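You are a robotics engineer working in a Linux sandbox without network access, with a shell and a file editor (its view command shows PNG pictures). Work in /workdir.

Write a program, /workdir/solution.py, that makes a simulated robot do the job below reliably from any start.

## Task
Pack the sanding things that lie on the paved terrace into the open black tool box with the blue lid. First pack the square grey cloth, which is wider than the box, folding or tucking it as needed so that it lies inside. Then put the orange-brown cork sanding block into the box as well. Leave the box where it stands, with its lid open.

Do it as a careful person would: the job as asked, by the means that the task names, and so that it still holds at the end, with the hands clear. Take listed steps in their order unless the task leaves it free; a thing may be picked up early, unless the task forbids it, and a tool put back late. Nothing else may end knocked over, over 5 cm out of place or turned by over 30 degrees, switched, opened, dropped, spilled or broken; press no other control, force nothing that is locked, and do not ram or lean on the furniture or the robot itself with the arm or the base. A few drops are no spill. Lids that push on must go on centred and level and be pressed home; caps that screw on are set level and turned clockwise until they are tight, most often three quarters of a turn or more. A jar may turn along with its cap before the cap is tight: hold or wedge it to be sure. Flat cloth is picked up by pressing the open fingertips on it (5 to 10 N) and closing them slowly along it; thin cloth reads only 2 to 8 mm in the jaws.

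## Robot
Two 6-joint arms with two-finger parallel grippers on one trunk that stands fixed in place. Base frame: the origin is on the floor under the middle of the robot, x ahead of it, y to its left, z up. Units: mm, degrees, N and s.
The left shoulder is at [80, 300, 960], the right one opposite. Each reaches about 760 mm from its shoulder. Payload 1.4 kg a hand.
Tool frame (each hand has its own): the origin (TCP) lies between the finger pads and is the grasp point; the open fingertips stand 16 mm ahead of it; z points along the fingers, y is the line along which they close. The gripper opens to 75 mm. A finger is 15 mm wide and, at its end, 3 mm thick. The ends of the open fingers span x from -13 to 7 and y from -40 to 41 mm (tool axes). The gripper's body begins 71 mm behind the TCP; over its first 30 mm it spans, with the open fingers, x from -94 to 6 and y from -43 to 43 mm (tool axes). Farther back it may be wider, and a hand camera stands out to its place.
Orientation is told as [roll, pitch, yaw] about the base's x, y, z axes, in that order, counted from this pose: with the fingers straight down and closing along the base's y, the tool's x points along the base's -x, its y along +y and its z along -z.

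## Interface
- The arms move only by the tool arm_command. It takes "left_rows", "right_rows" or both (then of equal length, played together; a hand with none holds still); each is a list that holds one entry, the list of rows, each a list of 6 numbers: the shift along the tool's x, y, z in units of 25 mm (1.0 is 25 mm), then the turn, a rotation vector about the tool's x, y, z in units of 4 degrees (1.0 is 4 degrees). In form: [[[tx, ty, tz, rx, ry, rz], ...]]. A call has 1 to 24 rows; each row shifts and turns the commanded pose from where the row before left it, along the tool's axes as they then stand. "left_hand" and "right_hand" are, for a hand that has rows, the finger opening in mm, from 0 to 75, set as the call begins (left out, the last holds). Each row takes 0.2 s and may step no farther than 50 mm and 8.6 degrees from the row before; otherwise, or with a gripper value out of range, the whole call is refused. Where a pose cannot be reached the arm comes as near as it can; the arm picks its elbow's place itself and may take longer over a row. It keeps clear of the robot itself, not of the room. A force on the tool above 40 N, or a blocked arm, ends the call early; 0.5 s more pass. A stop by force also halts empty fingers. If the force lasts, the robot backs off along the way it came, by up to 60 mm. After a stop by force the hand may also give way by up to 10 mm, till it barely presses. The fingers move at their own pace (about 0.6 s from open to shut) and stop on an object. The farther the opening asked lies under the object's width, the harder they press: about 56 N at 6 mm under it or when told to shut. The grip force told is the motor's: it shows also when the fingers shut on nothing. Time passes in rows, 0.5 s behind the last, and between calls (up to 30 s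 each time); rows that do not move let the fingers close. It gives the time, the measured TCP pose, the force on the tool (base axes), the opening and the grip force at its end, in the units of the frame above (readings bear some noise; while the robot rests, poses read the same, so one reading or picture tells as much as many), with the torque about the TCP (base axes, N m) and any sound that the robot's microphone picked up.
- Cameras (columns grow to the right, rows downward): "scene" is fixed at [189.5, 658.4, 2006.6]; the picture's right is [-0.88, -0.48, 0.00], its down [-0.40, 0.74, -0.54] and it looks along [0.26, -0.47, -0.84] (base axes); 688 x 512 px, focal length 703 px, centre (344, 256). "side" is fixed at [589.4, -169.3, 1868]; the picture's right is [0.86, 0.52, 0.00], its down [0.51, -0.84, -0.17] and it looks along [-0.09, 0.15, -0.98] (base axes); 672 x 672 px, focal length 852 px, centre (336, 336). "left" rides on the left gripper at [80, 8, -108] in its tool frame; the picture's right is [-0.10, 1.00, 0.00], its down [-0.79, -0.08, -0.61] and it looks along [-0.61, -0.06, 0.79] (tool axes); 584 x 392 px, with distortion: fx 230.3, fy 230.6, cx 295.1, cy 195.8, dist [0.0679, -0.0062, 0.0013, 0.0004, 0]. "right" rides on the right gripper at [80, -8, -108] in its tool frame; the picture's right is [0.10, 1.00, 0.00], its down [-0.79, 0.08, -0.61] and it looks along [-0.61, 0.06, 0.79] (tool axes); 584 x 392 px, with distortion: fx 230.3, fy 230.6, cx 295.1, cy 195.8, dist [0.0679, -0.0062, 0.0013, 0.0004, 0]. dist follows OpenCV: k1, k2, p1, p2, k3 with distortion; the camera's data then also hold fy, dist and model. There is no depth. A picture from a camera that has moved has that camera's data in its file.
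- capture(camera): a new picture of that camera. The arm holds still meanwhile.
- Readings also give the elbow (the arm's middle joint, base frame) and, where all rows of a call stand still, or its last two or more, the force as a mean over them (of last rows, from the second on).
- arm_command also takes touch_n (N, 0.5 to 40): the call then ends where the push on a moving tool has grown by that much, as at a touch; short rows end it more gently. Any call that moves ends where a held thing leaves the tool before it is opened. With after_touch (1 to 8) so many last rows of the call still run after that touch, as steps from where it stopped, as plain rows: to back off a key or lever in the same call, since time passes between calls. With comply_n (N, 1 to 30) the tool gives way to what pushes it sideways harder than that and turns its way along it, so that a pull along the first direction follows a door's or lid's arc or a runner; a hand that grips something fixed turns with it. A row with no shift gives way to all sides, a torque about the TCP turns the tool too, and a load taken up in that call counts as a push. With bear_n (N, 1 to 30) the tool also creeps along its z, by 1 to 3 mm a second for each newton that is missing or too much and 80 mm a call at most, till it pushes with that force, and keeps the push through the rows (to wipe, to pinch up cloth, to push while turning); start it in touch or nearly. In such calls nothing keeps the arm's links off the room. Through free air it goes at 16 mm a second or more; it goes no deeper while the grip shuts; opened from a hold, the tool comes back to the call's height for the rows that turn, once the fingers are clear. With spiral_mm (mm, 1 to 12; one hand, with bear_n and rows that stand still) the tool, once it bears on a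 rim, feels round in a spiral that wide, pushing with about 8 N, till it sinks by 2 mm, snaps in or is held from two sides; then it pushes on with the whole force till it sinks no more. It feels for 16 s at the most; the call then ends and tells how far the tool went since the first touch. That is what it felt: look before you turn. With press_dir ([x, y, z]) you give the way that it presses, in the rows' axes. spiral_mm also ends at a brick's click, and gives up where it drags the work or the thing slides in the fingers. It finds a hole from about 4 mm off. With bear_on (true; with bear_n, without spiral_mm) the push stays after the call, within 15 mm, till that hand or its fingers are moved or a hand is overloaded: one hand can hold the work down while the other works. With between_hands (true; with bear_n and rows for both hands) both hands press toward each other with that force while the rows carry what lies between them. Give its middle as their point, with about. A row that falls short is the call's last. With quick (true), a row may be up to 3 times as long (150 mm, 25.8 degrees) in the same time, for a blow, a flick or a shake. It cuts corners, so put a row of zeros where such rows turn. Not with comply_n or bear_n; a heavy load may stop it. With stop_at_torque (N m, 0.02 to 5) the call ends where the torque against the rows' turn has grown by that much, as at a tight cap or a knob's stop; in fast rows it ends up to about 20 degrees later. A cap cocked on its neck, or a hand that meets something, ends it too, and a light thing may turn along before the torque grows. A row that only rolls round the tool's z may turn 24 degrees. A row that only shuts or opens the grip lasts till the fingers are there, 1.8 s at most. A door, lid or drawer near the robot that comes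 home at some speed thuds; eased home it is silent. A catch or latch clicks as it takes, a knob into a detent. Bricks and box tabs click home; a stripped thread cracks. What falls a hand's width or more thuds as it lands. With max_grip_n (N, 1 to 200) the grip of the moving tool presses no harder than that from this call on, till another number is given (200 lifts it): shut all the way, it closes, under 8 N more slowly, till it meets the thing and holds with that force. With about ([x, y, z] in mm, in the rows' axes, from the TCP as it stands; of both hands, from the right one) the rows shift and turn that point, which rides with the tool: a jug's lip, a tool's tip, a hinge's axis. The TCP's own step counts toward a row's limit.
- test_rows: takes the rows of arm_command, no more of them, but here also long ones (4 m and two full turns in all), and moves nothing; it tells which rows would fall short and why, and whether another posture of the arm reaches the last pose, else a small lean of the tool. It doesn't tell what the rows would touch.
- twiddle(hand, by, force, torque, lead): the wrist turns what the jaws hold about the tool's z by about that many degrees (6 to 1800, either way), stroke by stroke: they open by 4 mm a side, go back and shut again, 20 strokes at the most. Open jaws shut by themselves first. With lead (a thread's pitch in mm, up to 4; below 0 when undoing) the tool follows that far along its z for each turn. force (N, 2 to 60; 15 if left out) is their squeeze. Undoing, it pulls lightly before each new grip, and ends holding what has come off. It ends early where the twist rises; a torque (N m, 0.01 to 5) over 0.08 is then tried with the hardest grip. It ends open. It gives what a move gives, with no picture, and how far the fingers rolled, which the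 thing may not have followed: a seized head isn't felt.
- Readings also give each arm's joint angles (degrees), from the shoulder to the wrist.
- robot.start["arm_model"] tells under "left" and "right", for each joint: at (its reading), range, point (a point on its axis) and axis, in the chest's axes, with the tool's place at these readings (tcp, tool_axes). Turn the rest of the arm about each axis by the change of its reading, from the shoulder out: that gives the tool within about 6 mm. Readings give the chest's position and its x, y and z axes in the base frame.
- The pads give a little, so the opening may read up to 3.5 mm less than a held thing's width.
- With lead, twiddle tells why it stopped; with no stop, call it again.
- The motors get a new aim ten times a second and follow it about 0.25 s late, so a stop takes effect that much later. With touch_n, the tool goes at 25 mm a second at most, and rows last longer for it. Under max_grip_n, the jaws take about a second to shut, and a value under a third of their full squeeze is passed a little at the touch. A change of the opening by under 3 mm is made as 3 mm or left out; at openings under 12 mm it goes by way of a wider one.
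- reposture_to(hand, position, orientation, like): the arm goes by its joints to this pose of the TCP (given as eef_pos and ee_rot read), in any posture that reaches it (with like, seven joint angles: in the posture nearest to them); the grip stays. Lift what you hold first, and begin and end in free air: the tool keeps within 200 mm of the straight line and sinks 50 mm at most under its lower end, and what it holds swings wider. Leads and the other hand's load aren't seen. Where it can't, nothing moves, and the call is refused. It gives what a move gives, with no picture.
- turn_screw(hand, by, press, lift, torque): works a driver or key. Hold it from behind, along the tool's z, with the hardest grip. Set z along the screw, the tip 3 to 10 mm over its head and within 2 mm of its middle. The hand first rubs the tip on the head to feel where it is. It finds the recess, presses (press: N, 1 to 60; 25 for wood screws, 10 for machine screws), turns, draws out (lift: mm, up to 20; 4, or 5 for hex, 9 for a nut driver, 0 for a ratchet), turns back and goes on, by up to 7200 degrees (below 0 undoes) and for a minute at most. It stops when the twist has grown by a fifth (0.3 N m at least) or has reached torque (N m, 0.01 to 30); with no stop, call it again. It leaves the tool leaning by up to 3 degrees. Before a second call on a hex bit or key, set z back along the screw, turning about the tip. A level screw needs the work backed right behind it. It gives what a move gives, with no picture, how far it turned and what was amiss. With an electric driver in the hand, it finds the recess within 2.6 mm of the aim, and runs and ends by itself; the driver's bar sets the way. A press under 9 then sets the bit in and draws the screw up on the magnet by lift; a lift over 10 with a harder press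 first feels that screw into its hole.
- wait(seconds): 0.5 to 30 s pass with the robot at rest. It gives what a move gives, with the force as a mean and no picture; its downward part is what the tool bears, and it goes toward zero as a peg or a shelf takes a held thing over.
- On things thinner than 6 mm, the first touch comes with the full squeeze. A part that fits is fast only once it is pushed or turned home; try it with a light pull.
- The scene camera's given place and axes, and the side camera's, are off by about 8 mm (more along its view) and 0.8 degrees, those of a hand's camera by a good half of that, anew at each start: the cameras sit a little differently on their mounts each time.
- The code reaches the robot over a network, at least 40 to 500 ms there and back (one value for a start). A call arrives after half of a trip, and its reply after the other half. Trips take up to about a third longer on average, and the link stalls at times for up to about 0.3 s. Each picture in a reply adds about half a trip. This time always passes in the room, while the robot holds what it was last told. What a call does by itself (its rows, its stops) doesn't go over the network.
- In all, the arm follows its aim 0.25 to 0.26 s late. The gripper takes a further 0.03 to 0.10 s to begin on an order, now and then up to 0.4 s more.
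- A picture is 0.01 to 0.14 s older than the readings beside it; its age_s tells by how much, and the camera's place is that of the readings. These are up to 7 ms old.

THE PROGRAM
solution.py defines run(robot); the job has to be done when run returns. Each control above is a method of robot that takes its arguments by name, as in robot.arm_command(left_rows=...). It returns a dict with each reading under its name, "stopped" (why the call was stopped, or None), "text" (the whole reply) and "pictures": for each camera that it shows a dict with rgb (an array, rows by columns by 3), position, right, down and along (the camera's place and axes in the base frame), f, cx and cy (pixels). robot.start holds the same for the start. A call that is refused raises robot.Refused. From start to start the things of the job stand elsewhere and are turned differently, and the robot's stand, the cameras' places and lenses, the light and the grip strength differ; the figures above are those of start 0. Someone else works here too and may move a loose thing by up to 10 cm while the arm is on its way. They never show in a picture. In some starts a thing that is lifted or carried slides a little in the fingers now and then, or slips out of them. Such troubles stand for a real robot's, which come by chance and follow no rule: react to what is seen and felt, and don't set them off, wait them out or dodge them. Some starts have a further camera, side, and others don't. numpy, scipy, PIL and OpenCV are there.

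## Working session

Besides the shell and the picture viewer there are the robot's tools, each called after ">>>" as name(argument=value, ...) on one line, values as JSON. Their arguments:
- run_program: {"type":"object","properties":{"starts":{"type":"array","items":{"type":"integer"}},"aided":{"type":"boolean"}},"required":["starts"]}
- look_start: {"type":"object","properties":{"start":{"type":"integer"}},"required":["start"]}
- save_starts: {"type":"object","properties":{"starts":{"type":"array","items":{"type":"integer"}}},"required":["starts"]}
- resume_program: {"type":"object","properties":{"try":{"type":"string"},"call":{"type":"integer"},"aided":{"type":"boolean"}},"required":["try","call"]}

Start 0 reads:
time: 0.0
left_eef_pos: [397.4, 301.4, 885.6]
left_ee_rot: [-0.1, -0.1, 0.0]
left_ft_force: [0.1, -0.4, 0.1]
left_ft_torque: [0.02, -0.02, 0.01]
left_gripper_width: 75.1
left_grasp_force: 0.0
left_joint angles: [-0.3, 26.7, 0.0, 93.2, 60.1, 89.9, -0.3]
left_elbow: [198.2, 301.1, 1195.9]
right_eef_pos: [398.1, -301.7, 884.4]
right_ee_rot: [0.0, -0.2, -0.1]
right_ft_force: [0.6, -0.3, -0.5]
right_ft_torque: [0.03, -0.02, 0.02]
right_gripper_width: 75.1
right_grasp_force: 0.0
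right_joint angles: [-0.3, 26.8, 0.0, 93.3, 59.7, 90.0, -0.2]
right_elbow: [198.9, -301.1, 1195.9]
chest position: [-0.2, 0.0, 960.0]
chest axes: [[1.0, 0.0, 0.0], [0.0, 1.0, 0.0], [0.0, 0.0, 1.0]]
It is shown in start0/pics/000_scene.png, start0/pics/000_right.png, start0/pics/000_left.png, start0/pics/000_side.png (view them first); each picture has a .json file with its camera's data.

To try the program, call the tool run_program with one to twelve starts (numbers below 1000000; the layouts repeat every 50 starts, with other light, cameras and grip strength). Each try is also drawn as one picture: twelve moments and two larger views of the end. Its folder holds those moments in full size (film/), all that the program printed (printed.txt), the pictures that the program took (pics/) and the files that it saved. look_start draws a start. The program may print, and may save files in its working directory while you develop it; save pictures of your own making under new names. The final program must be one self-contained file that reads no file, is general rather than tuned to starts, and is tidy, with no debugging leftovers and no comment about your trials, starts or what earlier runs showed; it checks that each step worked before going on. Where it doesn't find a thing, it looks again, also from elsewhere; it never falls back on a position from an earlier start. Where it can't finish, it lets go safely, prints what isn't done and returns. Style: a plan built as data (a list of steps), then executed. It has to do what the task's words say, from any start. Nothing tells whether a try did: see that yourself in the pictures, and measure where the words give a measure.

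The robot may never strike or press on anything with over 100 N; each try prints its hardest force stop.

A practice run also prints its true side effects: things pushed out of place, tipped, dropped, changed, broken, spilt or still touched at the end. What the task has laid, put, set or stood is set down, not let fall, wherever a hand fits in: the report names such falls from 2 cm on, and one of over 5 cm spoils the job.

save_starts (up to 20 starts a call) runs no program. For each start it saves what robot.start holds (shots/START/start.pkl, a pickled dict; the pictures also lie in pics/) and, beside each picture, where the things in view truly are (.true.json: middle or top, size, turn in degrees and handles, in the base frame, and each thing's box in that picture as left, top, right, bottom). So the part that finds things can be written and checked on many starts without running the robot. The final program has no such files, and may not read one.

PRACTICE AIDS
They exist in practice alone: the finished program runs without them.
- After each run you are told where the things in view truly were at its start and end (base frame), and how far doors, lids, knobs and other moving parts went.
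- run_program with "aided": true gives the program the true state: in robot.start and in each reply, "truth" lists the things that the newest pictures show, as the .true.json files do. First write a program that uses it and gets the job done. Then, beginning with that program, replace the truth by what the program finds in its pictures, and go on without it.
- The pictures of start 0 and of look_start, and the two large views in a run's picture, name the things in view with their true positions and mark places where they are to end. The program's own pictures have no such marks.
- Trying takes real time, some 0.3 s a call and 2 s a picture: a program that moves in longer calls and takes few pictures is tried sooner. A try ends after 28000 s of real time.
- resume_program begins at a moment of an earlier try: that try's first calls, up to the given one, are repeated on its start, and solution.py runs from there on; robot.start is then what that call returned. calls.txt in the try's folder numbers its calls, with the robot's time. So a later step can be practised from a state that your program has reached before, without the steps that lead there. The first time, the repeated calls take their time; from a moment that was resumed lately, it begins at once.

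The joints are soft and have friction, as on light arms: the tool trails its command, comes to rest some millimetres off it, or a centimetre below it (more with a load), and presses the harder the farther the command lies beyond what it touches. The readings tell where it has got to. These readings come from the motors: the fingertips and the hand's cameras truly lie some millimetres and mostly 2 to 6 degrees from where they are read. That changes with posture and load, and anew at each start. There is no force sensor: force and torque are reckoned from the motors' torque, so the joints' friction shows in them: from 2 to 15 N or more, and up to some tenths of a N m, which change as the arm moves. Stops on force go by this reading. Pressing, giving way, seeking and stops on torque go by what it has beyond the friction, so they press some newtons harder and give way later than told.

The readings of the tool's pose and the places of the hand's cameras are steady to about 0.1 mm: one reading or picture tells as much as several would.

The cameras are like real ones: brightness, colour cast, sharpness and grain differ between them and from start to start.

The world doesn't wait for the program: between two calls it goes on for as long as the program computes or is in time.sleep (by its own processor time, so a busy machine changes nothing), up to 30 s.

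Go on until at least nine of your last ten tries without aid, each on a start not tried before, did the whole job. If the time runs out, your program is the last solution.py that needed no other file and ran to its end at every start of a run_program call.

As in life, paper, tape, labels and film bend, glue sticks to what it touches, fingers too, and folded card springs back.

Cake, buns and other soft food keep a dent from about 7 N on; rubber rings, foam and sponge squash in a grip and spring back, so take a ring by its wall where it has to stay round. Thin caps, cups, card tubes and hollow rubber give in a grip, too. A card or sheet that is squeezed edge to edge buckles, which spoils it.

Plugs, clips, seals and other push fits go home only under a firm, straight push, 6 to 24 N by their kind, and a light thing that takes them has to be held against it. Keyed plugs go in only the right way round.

```bash
cd /workdir; ls -laR . | head -50; cat start0/pics/*.json; nproc; python3 -c "import cv2, scipy, numpy; print(cv2.__version__, scipy.__version__, numpy.__version__)"
```

```text
.:
total 16
drwxr-xr-x  4 agent agent 4096 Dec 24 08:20 .
drwxr-xr-x 22 root  root  4096 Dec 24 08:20 ..
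drwxr-xr-x  2 agent agent 4096 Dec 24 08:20 pics
drwxr-xr-x  3 agent agent 4096 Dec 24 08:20 start0

./pics:
total 8
drwxr-xr-x 2 agent agent 4096 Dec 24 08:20 .
drwxr-xr-x 4 agent agent 4096 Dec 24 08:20 ..

./start0:
total 12
drwxr-xr-x 3 agent agent 4096 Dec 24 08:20 .
drwxr-xr-x 4 agent agent 4096 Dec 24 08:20 ..
drwxr-xr-x 2 agent agent 4096 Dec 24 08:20 pics

./start0/pics:
total 2044
drwxr-xr-x 2 agent agent   4096 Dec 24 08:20 .
drwxr-xr-x 3 agent agent   4096 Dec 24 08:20 ..
-rw-r--r-- 1 agent agent    272 Jan  1  1970 000_left.json
-rw-r--r-- 1 agent agent 331490 Jan  1  1970 000_left.png
-rw-r--r-- 1 agent agent    273 Jan  1  1970 000_right.json
-rw-r--r-- 1 agent agent 324059 Jan  1  1970 000_right.png
-rw-r--r-- 1 agent agent    197 Jan  1  1970 000_scene.json
-rw-r--r-- 1 agent agent 681998 Jan  1  1970 000_scene.png
-rw-r--r-- 1 agent agent    195 Jan  1  1970 000_side.json
-rw-r--r-- 1 agent agent 723721 Jan  1  1970 000_side.png
{"position": [316.2, 308.9, 993.4], "right": [0.098, 0.9952, -0.001], "down": [0.7856, -0.0768, 0.6141], "along": [0.6111, -0.061, -0.7892], "f": 230.3, "cx": 295.1, "cy": 195.8, "fy": 230.6, "dist": [0.0679, -0.0062, 0.0013, 0.0004, 0], "model": "radial", "age_s": 0.017}{"position": [318.3, -308.9, 991.6], "right": [-0.0954, 0.9954, 0.0006], "down": [0.784, 0.0748, 0.6162], "along": [0.6133, 0.0592, -0.7876], "f": 230.3, "cx": 295.1, "cy": 195.8, "fy": 230.6, "dist": [0.0679, -0.0062, 0.0013, 0.0004, 0], "model": "radial", "age_s": 0.023}{"position": [189.5, 658.4, 2006.6], "right": [-0.8776, -0.4793, 0.0], "down": [-0.4034, 0.7386, -0.5402], "along": [0.2589, -0.4741, -0.8415], "f": 703.4, "cx": 344.0, "cy": 256.0, "age_s": 0.042}{"position": [589.4, -169.3, 1868.0], "right": [0.8561, 0.5168, 0.0], "down": [0.5088, -0.843, -0.1745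], "along": [-0.0902, 0.1494, -0.9846], "f": 852.1, "cx": 336.0, "cy": 336.0, "age_s": 0.045}2
4.12.0 1.16.1 2.3.5
```

View /workdir/start0/pics/000_scene.png

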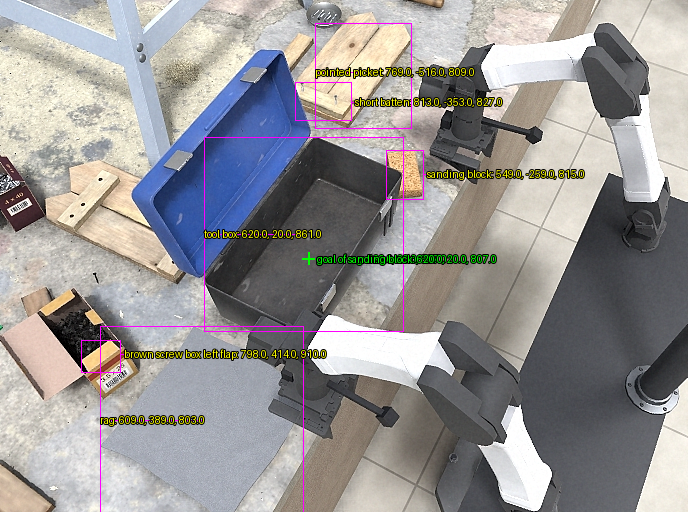

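View /workdir/start0/pics/000_side.png

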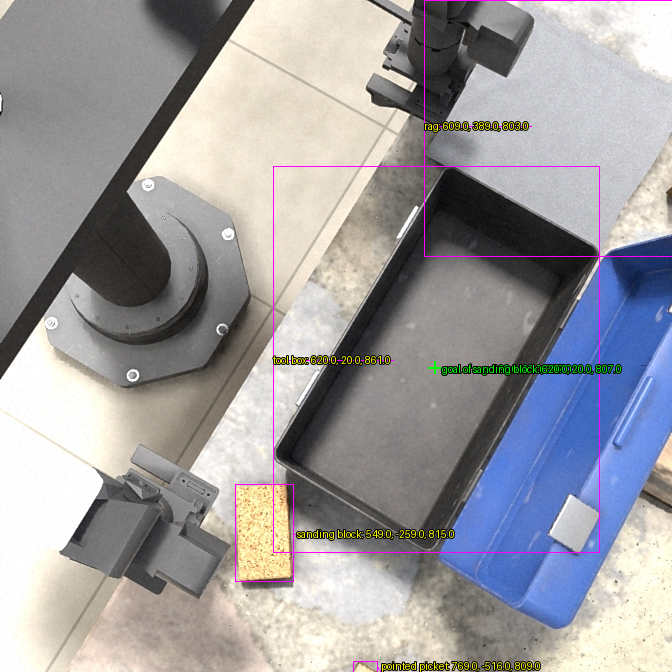

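View /workdir/start0/pics/000_left.png

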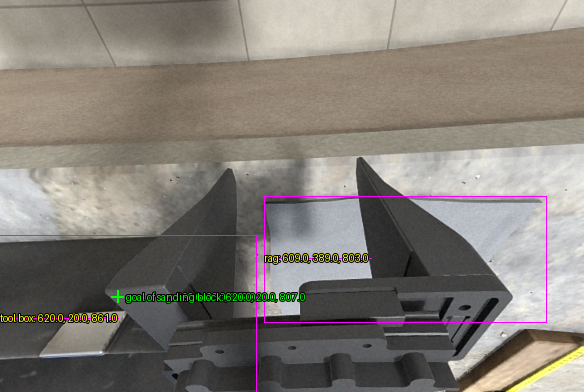

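View /workdir/start0/pics/000_right.png

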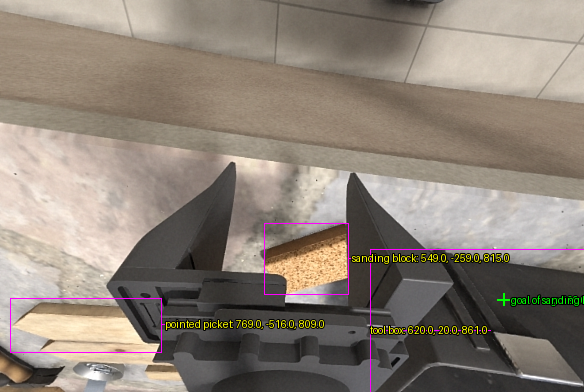

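>>> save_starts(starts=[0,1,2,3,4,5,6,7,8,9,10,11,12,13,14,15,16,17,18,19])

```text
shots/0: start.pkl, pics/000_scene.true.json, pics/000_right.true.json, pics/000_left.true.json, pics/000_side.true.json
shots/1: start.pkl, pics/000_scene.true.json, pics/000_right.true.json, pics/000_left.true.json, pics/000_side.true.json
shots/2: start.pkl, pics/000_scene.true.json, pics/000_right.true.json, pics/000_left.true.json, pics/000_side.true.json
shots/3: start.pkl, pics/000_scene.true.json, pics/000_right.true.json, pics/000_left.true.json, pics/000_side.true.json
shots/4: start.pkl, pics/000_scene.true.json, pics/000_right.true.json, pics/000_left.true.json, pics/000_side.true.json
shots/5: start.pkl, pics/000_scene.true.json, pics/000_right.true.json, pics/000_left.true.json, pics/000_side.true.json
shots/6: start.pkl, pics/000_scene.true.json, pics/000_right.true.json, pics/000_left.true.json, pics/000_side.true.json
shots/7: start.pkl, pics/000_scene.true.json, pics/000_right.true.json, pics/000_left.true.json, pics/000_side.true.json
shots/8: start.pkl, pics/000_scene.true.json, pics/000_right.true.json, pics/000_left.true.json, pics/000_side.true.json
shots/9: start.pkl, pics/000_scene.true.json, pics/000_right.true.json, pics/000_left.true.json, pics/000_side.true.json
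shots/10: start.pkl, pics/000_scene.true.json, pics/000_right.true.json, pics/000_left.true.json, pics/000_side.true.json
shots/11: start.pkl, pics/000_scene.true.json, pics/000_right.true.json, pics/000_left.true.json, pics/000_side.true.json
shots/12: start.pkl, pics/000_scene.true.json, pics/000_right.true.json, pics/000_left.true.json, pics/000_side.true.json
shots/13: start.pkl, pics/000_scene.true.json, pics/000_right.true.json, pics/000_left.true.json, pics/000_side.true.json
shots/14: start.pkl, pics/000_scene.true.json, pics/000_right.true.json, pics/000_left.true.json, pics/000_side.true.json
shots/15: start.pkl, pics/000_scene.true.json, pics/000_right.true.json, pics/000_left.true.json, pics/000_side.true.json
shots/16: start.pkl, pics/000_scene.true.json, pics/000_right.true.json, pics/000_left.true.json, pics/000_side.true.json
shots/17: start.pkl, pics/000_scene.true.json, pics/000_right.true.json, pics/000_left.true.json, pics/000_side.true.json
shots/18: start.pkl, pics/000_scene.true.json, pics/000_right.true.json, pics/000_left.true.json, pics/000_side.true.json
shots/19: start.pkl, pics/000_scene.true.json, pics/000_right.true.json, pics/000_left.true.json, pics/000_side.true.json
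```

```bash
cd /workdir; ls -R shots/0; cat shots/0/pics/000_scene.true.json; echo; python3 -c "
import pickle
d=pickle.load(open('shots/0/start.pkl','rb'))
for k,v in d.items():
    if k=='pictures':
        for c,p in v.items():
            print(c,{a:(b.shape if a=='rgb' else b) for a,b in p.items()})
    else: print(k,repr(v))
"
```

```text
shots/0:
pics
start.pkl

shots/0/pics:
000_left.json
000_left.png
000_left.true.json
000_right.json
000_right.png
000_right.true.json
000_scene.json
000_scene.png
000_scene.true.json
000_side.json
000_side.png
000_side.true.json
{"time_s": 0.0, "things": [{"name": "rag", "centre": [609.0, 389.0, 803.0], "corners": [[740.0, 258.0, 804.0], [747.0, 524.0, 803.0], [483.0, 528.0, 804.0], [476.0, 261.0, 803.0]], "top_z": 806.0, "own_corners": [[747.0, 524.0, 803.0], [483.0, 528.0, 804.0], [476.0, 261.0, 803.0], [740.0, 258.0, 804.0]], "lies_open": 1.0, "box": [100, 326, 303, 512]}, {"name": "tool box", "centre": [620.0, 20.0, 861.0], "size": [400.0, 208.0, 123.0], "yaw": -90.0, "tilt": 0, "foot_top_z": [800.0, 923.0], "box": [204, 137, 403, 331]}, {"name": "sanding block", "centre": [549.0, -259.0, 815.0], "size": [110.0, 62.0, 30.0], "yaw": -56.0, "tilt": 0, "foot_top_z": [800.0, 830.0], "box": [386, 150, 423, 199]}, {"name": "brown screw box left flap", "centre": [798.0, 414.0, 910.0], "handles": [[806.0, 411.0, 910.0]], "moves": "turns", "axis": [-0.32, -0.95, 0.0], "pivot": [786.0, 418.0, 908.0], "now": 6.0, "shut_open": [0.0, 110.0], "box": [81, 340, 120, 372]}, {"name": "short batten", "centre": [813.0, -353.0, 827.0], "size": [144.0, 43.0, 18.0], "yaw": 0.0, "tilt": 0, "foot_top_z": [818.0, 836.0], "box": [295, 82, 351, 120]}, {"name": "pointed picket", "centre": [769.0, -516.0, 809.0], "size": [372.0, 88.0, 18.0], "yaw": -90.0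, "tilt": 0, "foot_top_z": [800.0, 818.0], "box": [315, 23, 411, 128]}]}
stopped None
text 'time: 0.0\nleft_eef_pos: [397.4, 301.4, 885.6]\nleft_ee_rot: [-0.1, -0.1, 0.0]\nleft_ft_force: [0.1, -0.4, 0.1]\nleft_ft_torque: [0.02, -0.02, 0.01]\nleft_gripper_width: 75.1\nleft_grasp_force: 0.0\nleft_joint angles: [-0.3, 26.7, 0.0, 93.2, 60.1, 89.9, -0.3]\nleft_elbow: [198.2, 301.1, 1195.9]\nright_eef_pos: [398.1, -301.7, 884.4]\nright_ee_rot: [0.0, -0.2, -0.1]\nright_ft_force: [0.6, -0.3, -0.5]\nright_ft_torque: [0.03, -0.02, 0.02]\nright_gripper_width: 75.1\nright_grasp_force: 0.0\nright_joint angles: [-0.3, 26.8, 0.0, 93.3, 59.7, 90.0, -0.2]\nright_elbow: [198.9, -301.1, 1195.9]\nchest position: [-0.2, 0.0, 960.0]\nchest axes: [[1.0, 0.0, 0.0], [0.0, 1.0, 0.0], [0.0, 0.0, 1.0]]'
time 0.0
left_eef_pos [397.4, 301.4, 885.6]
left_ee_rot [-0.1, -0.1, 0.0]
left_ft_force [0.1, -0.4, 0.1]
left_ft_torque [0.02, -0.02, 0.01]
left_gripper_width 75.1
left_grasp_force 0.0
left_joint angles [-0.3, 26.7, 0.0, 93.2, 60.1, 89.9, -0.3]
left_elbow [198.2, 301.1, 1195.9]
right_eef_pos [398.1, -301.7, 884.4]
right_ee_rot [0.0, -0.2, -0.1]
right_ft_force [0.6, -0.3, -0.5]
right_ft_torque [0.03, -0.02, 0.02]
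right_gripper_width 75.1
right_grasp_force 0.0
right_joint angles [-0.3, 26.8, 0.0, 93.3, 59.7, 90.0, -0.2]
right_elbow [198.9, -301.1, 1195.9]
chest position [-0.2, 0.0, 960.0]
chest axes [[1.0, 0.0, 0.0], [0.0, 1.0, 0.0], [0.0, 0.0, 1.0]]
scene {'position': array([ 189.5,  658.4, 2006.6]), 'right': array([-0.8776, -0.4793,  0.    ]), 'down': array([-0.4034,  0.7386, -0.5402]), 'along': array([ 0.2589, -0.4741, -0.8415]), 'f': 703.4, 'cx': 344.0, 'cy': 256.0, 'age_s': 0.042, 'rgb': (512, 688, 3)}
right {'position': array([ 318.3, -308.9,  991.6]), 'right': array([-9.540e-02,  9.954e-01,  6.000e-04]), 'down': array([0.784 , 0.0748, 0.6162]), 'along': array([ 0.6133,  0.0592, -0.7876]), 'f': 230.3, 'cx': 295.1, 'cy': 195.8, 'fy': 230.6, 'dist': array([ 0.0679, -0.0062,  0.0013,  0.0004,  0.    ]), 'model': 'radial', 'age_s': 0.023, 'rgb': (392, 584, 3)}
left {'position': array([316.2, 308.9, 993.4]), 'right': array([ 0.098 ,  0.9952, -0.001 ]), 'down': array([ 0.7856, -0.0768,  0.6141]), 'along': array([ 0.6111, -0.061 , -0.7892]), 'f': 230.3, 'cx': 295.1, 'cy': 195.8, 'fy': 230.6, 'dist': array([ 0.0679, -0.0062,  0.0013,  0.0004,  0.    ]), 'model': 'radial', 'age_s': 0.017, 'rgb': (392, 584, 3)}
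side {'position': array([ 589.4, -169.3, 1868. ]), 'right': array([0.8561, 0.5168, 0.    ]), 'down': array([ 0.5088, -0.843 , -0.1745]), 'along': array([-0.0902,  0.1494, -0.9846]), 'f': 852.1, 'cx': 336.0, 'cy': 336.0, 'age_s': 0.045, 'rgb': (672, 672, 3)}
arm_model {'left': {'at': [-0.26, 26.67, 0.0, 93.2, 60.05, 89.86, -0.27], 'range': [[-148.0, 173.0], [-88.0, 118.0], [0.0, 0.0], [2.0, 175.0], [-88.0, 88.0], [2.0, 178.0], [-118.0, 118.0]], 'point': [[60.0, 300.0, -40.9], [80.0, 300.1, 0.0], [80.0, 300.1, 0.0], [198.5, 300.6, 235.9], [440.8, 301.7, 165.9], [480.4, 301.9, 92.0], [441.0, 301.6, 56.6]], 'axis': [[0.0, 0.0, -1.0], [-0.0045, 1.0, 0.0], [0.0, 0.0, 0.0], [-0.0045, 1.0, 0.0], [-0.0045, 1.0, 0.0], [1.0, 0.0045, 0.0014], [-0.0014, 0.0025, 1.0]], 'slides': [False, False, False, False, False, False, False], 'tcp': [397.2, 301.3, -74.4], 'tool_axes': [[-1.0, 0.0002, -0.0014], [0.0002, 1.0, -0.0025], [0.0014, -0.0025, -1.0]]}, 'right': {'at': [-0.29, 26.77, 0.0, 93.27, 59.73, 90.02, -0.19], 'range': [[-148.0, 173.0], [-88.0, 118.0], [0.0, 0.0], [2.0, 175.0], [-88.0, 88.0], [2.0, 178.0], [-118.0, 118.0]], 'point': [[60.0, -300.0, -40.9], [80.0, -300.1, 0.0], [80.0, -300.1, 0.0], [198.9, -300.7, 235.7], [441.0, -301.9, 165.0], [480.8, -302.1, 91.2], [441.5, -301.9, 55.7]], 'axis': [[0.0, 0.0, 1.0], [0.0051, 1.0, 0.0], [0.0, 0.0, 0.0], [0.0051, 1.0, 0.0], [0.0051, 1.0, 0.0], [-1.0, 0.0051, -0.0041], [0.0041, -0.0004, -1.0]], 'slides': [False, False, False, False, False, False, False], 'tcp': [398.0, -301.9, -75.5], 'tool_axes': [[-1.0, 0.0018, -0.0041], [0.0018, 1.0, -0.0004], [0.0041, -0.0004, -1.0]]}}
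```

>>> save_starts(starts=[20,21,22,23,24,25,26,27,28,29,30,31,32,33,34,35,36,37,38,39])

```text
shots/20: start.pkl, pics/000_scene.true.json, pics/000_right.true.json, pics/000_left.true.json, pics/000_side.true.json
shots/21: start.pkl, pics/000_scene.true.json, pics/000_right.true.json, pics/000_left.true.json, pics/000_side.true.json
shots/22: start.pkl, pics/000_scene.true.json, pics/000_right.true.json, pics/000_left.true.json, pics/000_side.true.json
shots/23: start.pkl, pics/000_scene.true.json, pics/000_right.true.json, pics/000_left.true.json, pics/000_side.true.json
shots/24: start.pkl, pics/000_scene.true.json, pics/000_right.true.json, pics/000_left.true.json, pics/000_side.true.json
shots/25: start.pkl, pics/000_scene.true.json, pics/000_right.true.json, pics/000_left.true.json, pics/000_side.true.json
shots/26: start.pkl, pics/000_scene.true.json, pics/000_right.true.json, pics/000_left.true.json, pics/000_side.true.json
shots/27: start.pkl, pics/000_scene.true.json, pics/000_right.true.json, pics/000_left.true.json, pics/000_side.true.json
shots/28: start.pkl, pics/000_scene.true.json, pics/000_right.true.json, pics/000_left.true.json, pics/000_side.true.json
shots/29: start.pkl, pics/000_scene.true.json, pics/000_right.true.json, pics/000_left.true.json, pics/000_side.true.json
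shots/30: start.pkl, pics/000_scene.true.json, pics/000_right.true.json, pics/000_left.true.json, pics/000_side.true.json
shots/31: start.pkl, pics/000_scene.true.json, pics/000_right.true.json, pics/000_left.true.json, pics/000_side.true.json
shots/32: start.pkl, pics/000_scene.true.json, pics/000_right.true.json, pics/000_left.true.json, pics/000_side.true.json
shots/33: start.pkl, pics/000_scene.true.json, pics/000_right.true.json, pics/000_left.true.json, pics/000_side.true.json
shots/34: start.pkl, pics/000_scene.true.json, pics/000_right.true.json, pics/000_left.true.json, pics/000_side.true.json
shots/35: start.pkl, pics/000_scene.true.json, pics/000_right.true.json, pics/000_left.true.json, pics/000_side.true.json
shots/36: start.pkl, pics/000_scene.true.json, pics/000_right.true.json, pics/000_left.true.json, pics/000_side.true.json
shots/37: start.pkl, pics/000_scene.true.json, pics/000_right.true.json, pics/000_left.true.json, pics/000_side.true.json
shots/38: start.pkl, pics/000_scene.true.json, pics/000_right.true.json, pics/000_left.true.json, pics/000_side.true.json
shots/39: start.pkl, pics/000_scene.true.json, pics/000_right.true.json, pics/000_left.true.json, pics/000_side.true.json
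```

```bash
cd /workdir; cat > tab.py <<'E'
import pickle,json,glob,numpy as np,os
for s in range(50):
    if not os.path.exists(f'shots/{s}'): continue
    d=pickle.load(open(f'shots/{s}/start.pkl','rb'))
    T={}
    for f in glob.glob(f'shots/{s}/pics/*.true.json'):
        for t in json.load(open(f))['things']: T[t['name']]=t
    r=T['rag'];b=T['tool box'];k=T['sanding block']
    c=np.array(r['corners']);e=c[1]-c[0];e2=c[2]-c[1]
    print(s,'rag',r['centre'],round(np.degrees(np.arctan2(e[1],e[0])))%90,round(np.linalg.norm(e)),round(np.linalg.norm(e2)),r['top_z'],'box',b['centre'],b['size'],b['yaw'],'blk',k['centre'],k['size'],k['yaw'],'chest',d['chest position'],d['left_eef_pos'])
    print('     ',{c:(p['position'].tolist(),p['rgb'].shape,p['f']) for c,p in d['pictures'].items() if c in('scene','side')}, sorted(set(T)-{'rag','tool box','sanding block'}))
E
python3 tab.py
python3 -c "
from PIL import Image
for n,cam in enumerate(['scene','side']):
  for k in range(4):
    W=Image.new('RGB',(500*4,380*3))
    for i in range(12):
        s=k*12+i
        if s>=40: break
        im=Image.open(f'shots/{s}/pics/000_{cam}.png'); im.thumbnail((500,380)); W.paste(im,(i%4*500,i//4*380))
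    W.save(f'pics/m_{cam}{k}.jpg',quality=88)
"
```

```text
0 rag [609.0, 389.0, 803.0] 88 266 264 806.0 box [620.0, 20.0, 861.0] [400.0, 208.0, 123.0] -90.0 blk [549.0, -259.0, 815.0] [110.0, 62.0, 30.0] -56.0 chest [-0.2, 0.0, 960.0] [397.4, 301.4, 885.6]
      {'scene': ([189.5, 658.4, 2006.6], (512, 688, 3), 703.4), 'side': ([589.4, -169.3, 1868.0], (672, 672, 3), 852.1)} ['brown screw box left flap', 'pointed picket', 'short batten']
1 rag [459.0, 389.0, 803.0] 88 266 264 806.0 box [506.0, 25.0, 861.0] [400.0, 208.0, 123.0] -89.0 blk [479.0, -335.0, 815.0] [110.0, 62.0, 30.0] -15.0 chest [0.1, 0.0, 960.1] [397.5, 301.0, 884.8]
      {'scene': ([20.6, -888.7, 2334.5], (512, 688, 3), 703.4), 'side': ([650.3, 437.7, 2165.2], (672, 672, 3), 923.2)} ['brown screw box', 'brown screw box left flap', 'brown screw box lid', 'brown screw box lock tab', 'brown screw box right flap', 'pointed picket', 'short batten', 'started screw', 'tool box lid', 'wood chip']
2 rag [609.0, 339.0, 803.0] 88 266 264 806.0 box [622.0, -54.0, 861.0] [400.0, 208.0, 123.0] 97.0 blk [507.0, -351.0, 815.0] [110.0, 62.0, 30.0] -116.0 chest [-0.0, -0.1, 960.2] [397.8, 303.1, 884.9]
      {'scene': ([1211.1, 232.6, 1557.5], (512, 688, 3), 695.5), 'side': ([301.4, -106.5, 2229.5], (672, 672, 3), 923.2)} ['brown screw box left flap', 'pointed picket', 'short batten', 'started screw', 'tool box lid']
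3 rag [509.0, 389.0, 803.0] 88 266 264 806.0 box [483.0, 21.0, 861.0] [400.0, 208.0, 123.0] -71.0 blk [379.0, -290.0, 815.0] [110.0, 62.0, 30.0] 63.0 chest [-0.1, -0.1, 959.9] [392.8, 302.2, 888.8]
      {'scene': ([-128.7, 482.0, 2013.5], (512, 688, 3), 703.4), 'side': ([506.4, 324.8, 1849.3], (672, 672, 3), 815.5)} ['brown screw box', 'brown screw box left flap', 'brown screw box lid', 'brown screw box lock tab', 'brown screw box right flap', 'pointed picket', 'short batten', 'started screw', 'tool box lid', 'wood chip']
4 rag [559.0, 389.0, 803.0] 88 266 264 806.0 box [576.0, -11.0, 861.0] [400.0, 208.0, 123.0] -84.0 blk [510.0, -309.0, 815.0] [110.0, 62.0, 30.0] -22.0 chest [-0.1, -0.0, 960.1] [397.7, 302.9, 885.0]
      {'scene': ([853.7, -370.8, 1740.2], (512, 688, 3), 626.9), 'side': ([281.9, 153.9, 2226.3], (672, 672, 3), 923.2)} ['brown screw box', 'brown screw box left flap', 'brown screw box lock tab', 'pointed picket', 'short batten', 'started screw', 'wood chip']
5 rag [559.0, 339.0, 803.0] 88 266 264 806.0 box [505.0, -42.0, 861.0] [400.0, 208.0, 123.0] -99.0 blk [624.0, -333.0, 815.0] [110.0, 62.0, 30.0] 81.0 chest [-0.0, 0.1, 960.0] [398.8, 299.4, 886.1]
      {'scene': ([200.3, -686.8, 1587.2], (512, 688, 3), 692.8), 'side': ([355.5, -67.2, 1924.3], (672, 672, 3), 770.7)} ['brown screw box', 'brown screw box left flap', 'brown screw box lock tab', 'pointed picket', 'short batten', 'started screw', 'tool box lid', 'wood chip']
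6 rag [509.0, 439.0, 803.0] 88 266 264 806.0 box [520.0, 70.0, 861.0] [400.0, 208.0, 123.0] -90.0 blk [454.0, -264.0, 815.0] [110.0, 62.0, 30.0] 36.0 chest [-0.0, 0.0, 959.9] [306.3, 298.2, 885.5]
      {'scene': ([108.8, 572.8, 1664.2], (512, 688, 3), 638.4), 'side': ([315.4, 178.6, 2250.7], (672, 672, 3), 923.2)} ['brown screw box left flap', 'pointed picket', 'short batten', 'started screw']
7 rag [559.0, 339.0, 803.0] 88 266 264 806.0 box [588.0, -75.0, 861.0] [400.0, 208.0, 123.0] 86.0 blk [495.0, -345.0, 815.0] [110.0, 62.0, 30.0] 14.0 chest [-0.0, -0.0, 960.0] [396.3, 300.6, 885.5]
      {'scene': ([823.1, -729.2, 1467.6], (512, 688, 3), 594.6), 'side': ([802.8, -168.9, 1847.2], (672, 672, 3), 887.5)} ['brown screw box', 'brown screw box left flap', 'brown screw box lock tab', 'pointed picket', 'short batten', 'tool box lid', 'wood chip']
8 rag [609.0, 439.0, 803.0] 88 266 264 806.0 box [571.0, 44.0, 861.0] [400.0, 208.0, 123.0] 85.0 blk [549.0, -260.0, 815.0] [110.0, 62.0, 30.0] -51.0 chest [-0.0, -0.1, 960.0] [307.0, 300.1, 885.1]
      {'scene': ([1112.7, -255.9, 1599.8], (512, 688, 3), 639.3), 'side': ([309.7, -150.0, 1877.8], (672, 672, 3), 855.9)} ['pointed picket', 'short batten', 'tool box lid']
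9 rag [609.0, 389.0, 803.0] 88 266 264 806.0 box [593.0, 35.0, 861.0] [400.0, 208.0, 123.0] 85.0 blk [573.0, -358.0, 815.0] [110.0, 62.0, 30.0] -53.0 chest [0.0, 0.1, 959.9] [305.9, 299.7, 885.0]
      {'scene': ([1266.9, -783.0, 1687.6], (512, 688, 3), 703.4), 'side': ([629.7, -329.6, 1877.7], (672, 672, 3), 742.6)} ['pointed picket', 'short batten', 'started screw', 'tool box lid']
10 rag [559.0, 389.0, 803.0] 88 266 264 806.0 box [570.0, 20.0, 861.0] [400.0, 208.0, 123.0] -90.0 blk [600.0, -361.0, 815.0] [110.0, 62.0, 30.0] -138.0 chest [0.0, 0.1, 959.9] [396.8, 302.4, 885.5]
      {'scene': ([210.0, 530.6, 1709.6], (512, 688, 3), 646.0), 'side': ([653.3, 70.2, 2285.2], (672, 672, 3), 923.2)} ['brown screw box', 'brown screw box left flap', 'brown screw box lock tab', 'pointed picket', 'short batten', 'started screw', 'wood chip']
11 rag [509.0, 339.0, 803.0] 88 266 264 806.0 box [541.0, -38.0, 861.0] [400.0, 208.0, 123.0] 93.0 blk [451.0, -423.0, 815.0] [110.0, 62.0, 30.0] -100.0 chest [-0.1, 0.2, 960.0] [397.0, 303.1, 887.9]
      {'scene': ([805.1, -636.5, 1659.0], (512, 688, 3), 564.2), 'side': ([429.8, -153.8, 1932.9], (672, 672, 3), 787.3)} ['brown screw box', 'brown screw box left flap', 'brown screw box lid', 'brown screw box lock tab', 'brown screw box right flap', 'pointed picket', 'short batten', 'started screw', 'tool box lid', 'wood chip']
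12 rag [509.0, 439.0, 803.0] 88 266 264 806.0 box [446.0, 45.0, 861.0] [400.0, 208.0, 123.0] -93.0 blk [458.0, -251.0, 815.0] [110.0, 62.0, 30.0] 164.0 chest [-0.1, -0.1, 959.9] [387.9, 223.8, 884.7]
      {'scene': ([1269.1, -419.2, 1743.4], (512, 688, 3), 703.4), 'side': ([319.8, 9.5, 1915.4], (672, 672, 3), 801.2)} ['brown screw box', 'brown screw box left flap', 'brown screw box lock tab', 'pointed picket', 'short batten', 'tool box lid']
13 rag [559.0, 389.0, 803.0] 88 266 264 806.0 box [527.0, 10.0, 861.0] [400.0, 208.0, 123.0] 88.0 blk [537.0, -375.0, 815.0] [110.0, 62.0, 30.0] 76.0 chest [-0.0, 0.0, 959.9] [393.1, 301.8, 889.9]
      {'scene': ([1133.3, 230.6, 1598.4], (512, 688, 3), 663.0), 'side': ([569.2, 418.6, 2214.0], (672, 672, 3), 923.2)} ['brown screw box', 'brown screw box left flap', 'brown screw box lock tab', 'pointed picket', 'short batten', 'started screw', 'tool box lid', 'wood chip']
14 rag [609.0, 339.0, 803.0] 88 266 264 806.0 box [546.0, -25.0, 861.0] [400.0, 208.0, 123.0] -97.0 blk [513.0, -351.0, 815.0] [110.0, 62.0, 30.0] 153.0 chest [0.0, -0.2, 959.9] [398.3, 301.4, 885.0]
      {'scene': ([1204.9, -167.9, 1535.5], (512, 688, 3), 701.3), 'side': ([606.5, 280.0, 1853.9], (672, 672, 3), 847.9)} ['short batten', 'tool box lid', 'wood chip']
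15 rag [509.0, 439.0, 803.0] 88 266 264 806.0 box [485.0, 80.0, 861.0] [400.0, 208.0, 123.0] 103.0 blk [488.0, -241.0, 815.0] [110.0, 62.0, 30.0] -52.0 chest [0.1, 0.0, 959.9] [379.0, 408.5, 887.4]
      {'scene': ([1334.0, 397.0, 1800.9], (512, 688, 3), 703.4), 'side': ([711.7, 209.3, 1851.7], (672, 672, 3), 865.2)} ['brown screw box', 'brown screw box left flap', 'brown screw box lid', 'brown screw box lock tab', 'pointed picket', 'short batten', 'started screw', 'tool box lid']
16 rag [509.0, 389.0, 803.0] 88 266 264 806.0 box [487.0, 37.0, 861.0] [400.0, 208.0, 123.0] -97.0 blk [438.0, -299.0, 815.0] [110.0, 62.0, 30.0] 159.0 chest [0.1, 0.1, 959.9] [305.9, 300.3, 884.7]
      {'scene': ([-8.6, 609.3, 2015.5], (512, 688, 3), 703.4), 'side': ([462.8, 120.0, 1900.9], (672, 672, 3), 850.1)} ['brown screw box left flap', 'pointed picket', 'short batten', 'started screw', 'tool box lid', 'wood chip']
17 rag [559.0, 439.0, 803.0] 88 266 264 806.0 box [570.0, 70.0, 861.0] [400.0, 208.0, 123.0] -90.0 blk [582.0, -202.0, 815.0] [110.0, 62.0, 30.0] 94.0 chest [-0.1, 0.2, 960.0] [400.8, 301.9, 888.6]
      {'scene': ([721.4, -599.7, 1549.9], (512, 688, 3), 567.8), 'side': ([717.2, 201.3, 1867.0], (672, 672, 3), 912.5)} ['brown screw box', 'brown screw box lock tab', 'pointed picket', 'short batten', 'tool box lid', 'wood chip']
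18 rag [559.0, 339.0, 803.0] 88 266 264 806.0 box [570.0, -30.0, 861.0] [400.0, 208.0, 123.0] -90.0 blk [621.0, -289.0, 815.0] [110.0, 62.0, 30.0] -168.0 chest [0.1, -0.0, 960.0] [398.5, 299.8, 885.8]
      {'scene': ([205.5, -636.4, 1536.0], (512, 688, 3), 615.4), 'side': ([351.4, -73.1, 1880.7], (672, 672, 3), 815.9)} ['brown screw box', 'brown screw box left flap', 'brown screw box lock tab', 'pointed picket', 'short batten', 'started screw', 'wood chip']
19 rag [509.0, 389.0, 803.0] 88 266 264 806.0 box [485.0, 21.0, 861.0] [400.0, 208.0, 123.0] -102.0 blk [506.0, -349.0, 815.0] [110.0, 62.0, 30.0] 149.0 chest [0.1, -0.0, 960.0] [397.4, 299.5, 884.9]
      {'scene': ([55.3, 455.6, 1706.9], (512, 688, 3), 703.4), 'side': ([686.0, 74.1, 1891.6], (672, 672, 3), 779.8)} ['brown screw box', 'brown screw box left flap', 'brown screw box lid', 'brown screw box lock tab', 'pointed picket', 'short batten', 'started screw', 'tool box lid', 'wood chip']
20 rag [559.0, 439.0, 803.0] 88 266 264 806.0 box [570.0, 70.0, 861.0] [400.0, 208.0, 123.0] -90.0 blk [580.0, -248.0, 815.0] [110.0, 62.0, 30.0] 113.0 chest [-0.1, 0.0, 960.0] [397.7, 302.0, 886.9]
      {'scene': ([624.8, -599.6, 1598.0], (512, 688, 3), 532.0), 'side': ([439.1, 258.5, 1888.2], (672, 672, 3), 777.0)} ['brown screw box', 'brown screw box left flap', 'brown screw box lock tab', 'pointed picket', 'short batten', 'started screw', 'tool box lid', 'wood chip']
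21 rag [559.0, 389.0, 803.0] 88 266 264 806.0 box [570.0, 20.0, 861.0] [400.0, 208.0, 123.0] -90.0 blk [509.0, -353.0, 815.0] [110.0, 62.0, 30.0] -81.0 chest [-0.2, -0.1, 960.1] [398.5, 299.9, 885.0]
      {'scene': ([130.7, -623.8, 1582.4], (512, 688, 3), 584.1), 'side': ([662.5, -244.6, 1885.2], (672, 672, 3), 854.2)} ['brown screw box', 'brown screw box left flap', 'brown screw box lock tab', 'pointed picket', 'short batten', 'started screw', 'wood chip']
22 rag [559.0, 339.0, 803.0] 88 266 264 806.0 box [591.0, -34.0, 861.0] [400.0, 208.0, 123.0] -84.0 blk [564.0, -369.0, 815.0] [110.0, 62.0, 30.0] 79.0 chest [0.0, -0.1, 960.0] [393.2, 303.3, 887.2]
      {'scene': ([366.4, -557.7, 1732.4], (512, 688, 3), 607.5), 'side': ([615.6, -31.2, 1909.6], (672, 672, 3), 779.3)} ['brown screw box', 'brown screw box left flap', 'pointed picket', 'short batten', 'started screw', 'wood chip']
23 rag [559.0, 389.0, 803.0] 88 266 264 806.0 box [531.0, -62.0, 861.0] [400.0, 208.0, 123.0] -107.0 blk [438.0, -353.0, 815.0] [110.0, 62.0, 30.0] -149.0 chest [-0.0, -0.1, 959.8] [396.7, 301.9, 885.1]
      {'scene': ([594.9, -643.2, 1662.2], (512, 688, 3), 601.2), 'side': ([529.1, 148.7, 1916.3], (672, 672, 3), 721.6)} ['brown screw box', 'brown screw box left flap', 'brown screw box lock tab', 'started screw']
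24 rag [559.0, 389.0, 803.0] 88 266 264 806.0 box [542.0, 29.0, 861.0] [400.0, 208.0, 123.0] 100.0 blk [595.0, -263.0, 815.0] [110.0, 62.0, 30.0] -60.0 chest [-0.0, 0.1, 960.0] [397.9, 299.6, 885.1]
      {'scene': ([1289.9, -500.6, 1792.1], (512, 688, 3), 703.4), 'side': ([737.5, -31.4, 1869.2], (672, 672, 3), 870.8)} ['brown screw box', 'brown screw box left flap', 'brown screw box lock tab', 'pointed picket', 'short batten', 'tool box lid', 'wood chip']
25 rag [609.0, 389.0, 803.0] 88 266 264 806.0 box [606.0, -54.0, 861.0] [400.0, 208.0, 123.0] -92.0 blk [574.0, -355.0, 815.0] [110.0, 62.0, 30.0] 109.0 chest [0.1, 0.0, 959.9] [397.8, 302.7, 885.7]
      {'scene': ([295.6, -653.0, 1625.5], (512, 688, 3), 607.7), 'side': ([390.5, 163.7, 1905.6], (672, 672, 3), 922.7)} ['brown screw box left flap', 'pointed picket', 'short batten', 'started screw', 'wood chip']
26 rag [609.0, 389.0, 803.0] 88 266 264 806.0 box [604.0, -111.0, 861.0] [400.0, 208.0, 123.0] 0.0 blk [506.0, -346.0, 815.0] [110.0, 62.0, 30.0] -180.0 chest [0.1, -0.1, 960.1] [397.4, 303.1, 885.1]
      {'scene': ([1071.8, -303.3, 1695.6], (512, 688, 3), 632.0), 'side': ([712.0, -397.7, 2188.0], (672, 672, 3), 923.2)} ['brown screw box left flap', 'pointed picket', 'short batten', 'tool box lid']
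27 rag [609.0, 389.0, 803.0] 88 266 264 806.0 box [579.0, 21.0, 861.0] [400.0, 208.0, 123.0] -101.0 blk [547.0, -279.0, 815.0] [110.0, 62.0, 30.0] -172.0 chest [0.1, -0.1, 960.1] [397.0, 300.5, 885.6]
      {'scene': ([1227.1, -100.0, 1516.5], (512, 688, 3), 703.4), 'side': ([768.9, 156.6, 1851.0], (672, 672, 3), 875.2)} ['pointed picket', 'short batten', 'wood chip']
28 rag [559.0, 389.0, 803.0] 88 266 264 806.0 box [570.0, 20.0, 861.0] [400.0, 208.0, 123.0] -90.0 blk [515.0, -367.0, 815.0] [110.0, 62.0, 30.0] -84.0 chest [0.0, 0.1, 960.0] [393.7, 300.8, 891.7]
      {'scene': ([192.2, -682.3, 1568.7], (512, 688, 3), 560.3), 'side': ([755.3, -206.8, 1879.0], (672, 672, 3), 892.9)} ['brown screw box', 'brown screw box left flap', 'pointed picket', 'short batten', 'started screw']
29 rag [459.0, 389.0, 803.0] 88 266 264 806.0 box [500.0, 13.0, 861.0] [400.0, 208.0, 123.0] 92.0 blk [336.0, -298.0, 815.0] [110.0, 62.0, 30.0] -43.0 chest [0.1, -0.0, 959.9] [397.6, 299.7, 884.2]
      {'scene': ([628.8, -647.7, 1567.0], (512, 688, 3), 593.4), 'side': ([118.4, 285.7, 2183.4], (672, 672, 3), 923.2)} ['brown screw box', 'brown screw box left flap', 'brown screw box lid', 'brown screw box lock tab', 'brown screw box right flap', 'pointed picket', 'short batten', 'started screw', 'tool box lid', 'wood chip']
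30 rag [559.0, 389.0, 803.0] 88 266 264 806.0 box [537.0, 19.0, 861.0] [400.0, 208.0, 123.0] 87.0 blk [567.0, -280.0, 815.0] [110.0, 62.0, 30.0] -56.0 chest [0.1, -0.0, 960.0] [396.2, 300.0, 885.2]
      {'scene': ([661.4, -652.1, 1565.0], (512, 688, 3), 530.3), 'side': ([658.1, 260.6, 1857.9], (672, 672, 3), 730.1)} ['brown screw box', 'brown screw box left flap', 'brown screw box lock tab', 'pointed picket', 'short batten', 'started screw', 'tool box lid', 'wood chip']
31 rag [559.0, 389.0, 803.0] 88 266 264 806.0 box [535.0, 37.0, 861.0] [400.0, 208.0, 123.0] 83.0 blk [490.0, -343.0, 815.0] [110.0, 62.0, 30.0] 83.0 chest [-0.2, -0.0, 960.0] [378.2, 407.3, 886.0]
      {'scene': ([1003.7, 4.9, 1747.9], (512, 688, 3), 703.4), 'side': ([506.0, 307.4, 1868.5], (672, 672, 3), 804.1)} ['brown screw box', 'brown screw box left flap', 'brown screw box lock tab', 'pointed picket', 'short batten', 'started screw', 'tool box lid']
32 rag [559.0, 389.0, 803.0] 88 266 264 806.0 box [570.0, 20.0, 861.0] [400.0, 208.0, 123.0] -90.0 blk [573.0, -245.0, 815.0] [110.0, 62.0, 30.0] -4.0 chest [0.0, 0.0, 960.1] [399.1, 297.6, 884.5]
      {'scene': ([851.9, -526.9, 1560.4], (512, 688, 3), 573.0), 'side': ([524.0, -78.9, 1875.7], (672, 672, 3), 759.8)} ['brown screw box', 'brown screw box left flap', 'brown screw box lock tab', 'pointed picket', 'short batten']
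33 rag [609.0, 389.0, 803.0] 88 266 264 806.0 box [607.0, 37.0, 861.0] [400.0, 208.0, 123.0] 83.0 blk [632.0, -278.0, 815.0] [110.0, 62.0, 30.0] -137.0 chest [-0.1, -0.0, 960.0] [307.0, 300.8, 884.1]
      {'scene': ([537.7, -570.6, 1687.5], (512, 688, 3), 577.6), 'side': ([168.1, -17.3, 2215.0], (672, 672, 3), 923.2)} ['pointed picket', 'short batten', 'started screw', 'tool box lid']
34 rag [559.0, 389.0, 803.0] 88 266 264 806.0 box [545.0, -20.0, 861.0] [400.0, 208.0, 123.0] 71.0 blk [475.0, -375.0, 815.0] [110.0, 62.0, 30.0] -129.0 chest [0.1, -0.0, 960.2] [397.8, 301.0, 886.0]
      {'scene': ([1091.1, 139.2, 1706.2], (512, 688, 3), 703.4), 'side': ([453.5, -312.8, 2257.6], (672, 672, 3), 923.2)} ['brown screw box', 'brown screw box left flap', 'brown screw box lock tab', 'pointed picket', 'short batten', 'started screw', 'tool box lid', 'wood chip']
35 rag [559.0, 339.0, 803.0] 88 266 264 806.0 box [527.0, -31.0, 861.0] [400.0, 208.0, 123.0] 76.0 blk [425.0, -403.0, 815.0] [110.0, 62.0, 30.0] -124.0 chest [0.0, 0.0, 960.0] [397.9, 301.0, 885.2]
      {'scene': ([-1.2, -730.6, 1982.1], (512, 688, 3), 703.4), 'side': ([675.8, -474.4, 2200.4], (672, 672, 3), 923.2)} ['brown screw box', 'brown screw box left flap', 'brown screw box lock tab', 'pointed picket', 'short batten', 'tool box lid', 'wood chip']
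36 rag [559.0, 389.0, 803.0] 88 266 264 806.0 box [570.0, 20.0, 861.0] [400.0, 208.0, 123.0] -90.0 blk [565.0, -245.0, 815.0] [110.0, 62.0, 30.0] -172.0 chest [-0.1, -0.1, 959.9] [393.5, 303.1, 890.9]
      {'scene': ([906.4, -635.7, 1937.0], (512, 688, 3), 703.4), 'side': ([293.4, 146.0, 2212.7], (672, 672, 3), 923.2)} ['brown screw box', 'brown screw box left flap', 'brown screw box lock tab', 'pointed picket', 'short batten', 'started screw', 'wood chip']
37 rag [609.0, 339.0, 803.0] 88 266 264 806.0 box [514.0, -20.0, 861.0] [400.0, 208.0, 123.0] 88.0 blk [475.0, -301.0, 815.0] [110.0, 62.0, 30.0] -158.0 chest [0.2, 0.1, 960.0] [397.8, 297.4, 885.5]
      {'scene': ([1348.6, -451.8, 1737.6], (512, 688, 3), 703.4), 'side': ([313.1, 311.3, 1841.6], (672, 672, 3), 923.2)} ['brown screw box left flap', 'short batten', 'tool box lid', 'wood chip']
38 rag [559.0, 339.0, 803.0] 88 266 264 806.0 box [570.0, -30.0, 861.0] [400.0, 208.0, 123.0] -90.0 blk [541.0, -347.0, 815.0] [110.0, 62.0, 30.0] -59.0 chest [0.1, 0.2, 959.9] [396.0, 299.7, 895.0]
      {'scene': ([169.0, -487.6, 1709.7], (512, 688, 3), 675.4), 'side': ([592.0, 128.6, 1888.6], (672, 672, 3), 828.6)} ['brown screw box', 'brown screw box left flap', 'brown screw box lock tab', 'pointed picket', 'short batten', 'started screw', 'wood chip']
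39 rag [559.0, 389.0, 803.0] 88 266 264 806.0 box [563.0, 16.0, 861.0] [400.0, 208.0, 123.0] -97.0 blk [493.0, -325.0, 815.0] [110.0, 62.0, 30.0] -168.0 chest [-0.1, 0.1, 959.9] [399.5, 300.5, 884.7]
      {'scene': ([178.5, 588.6, 1613.5], (512, 688, 3), 597.6), 'side': ([503.3, -348.5, 1835.1], (672, 672, 3), 819.4)} ['brown screw box', 'brown screw box left flap', 'brown screw box lock tab', 'pointed picket', 'short batten', 'started screw', 'wood chip']
```

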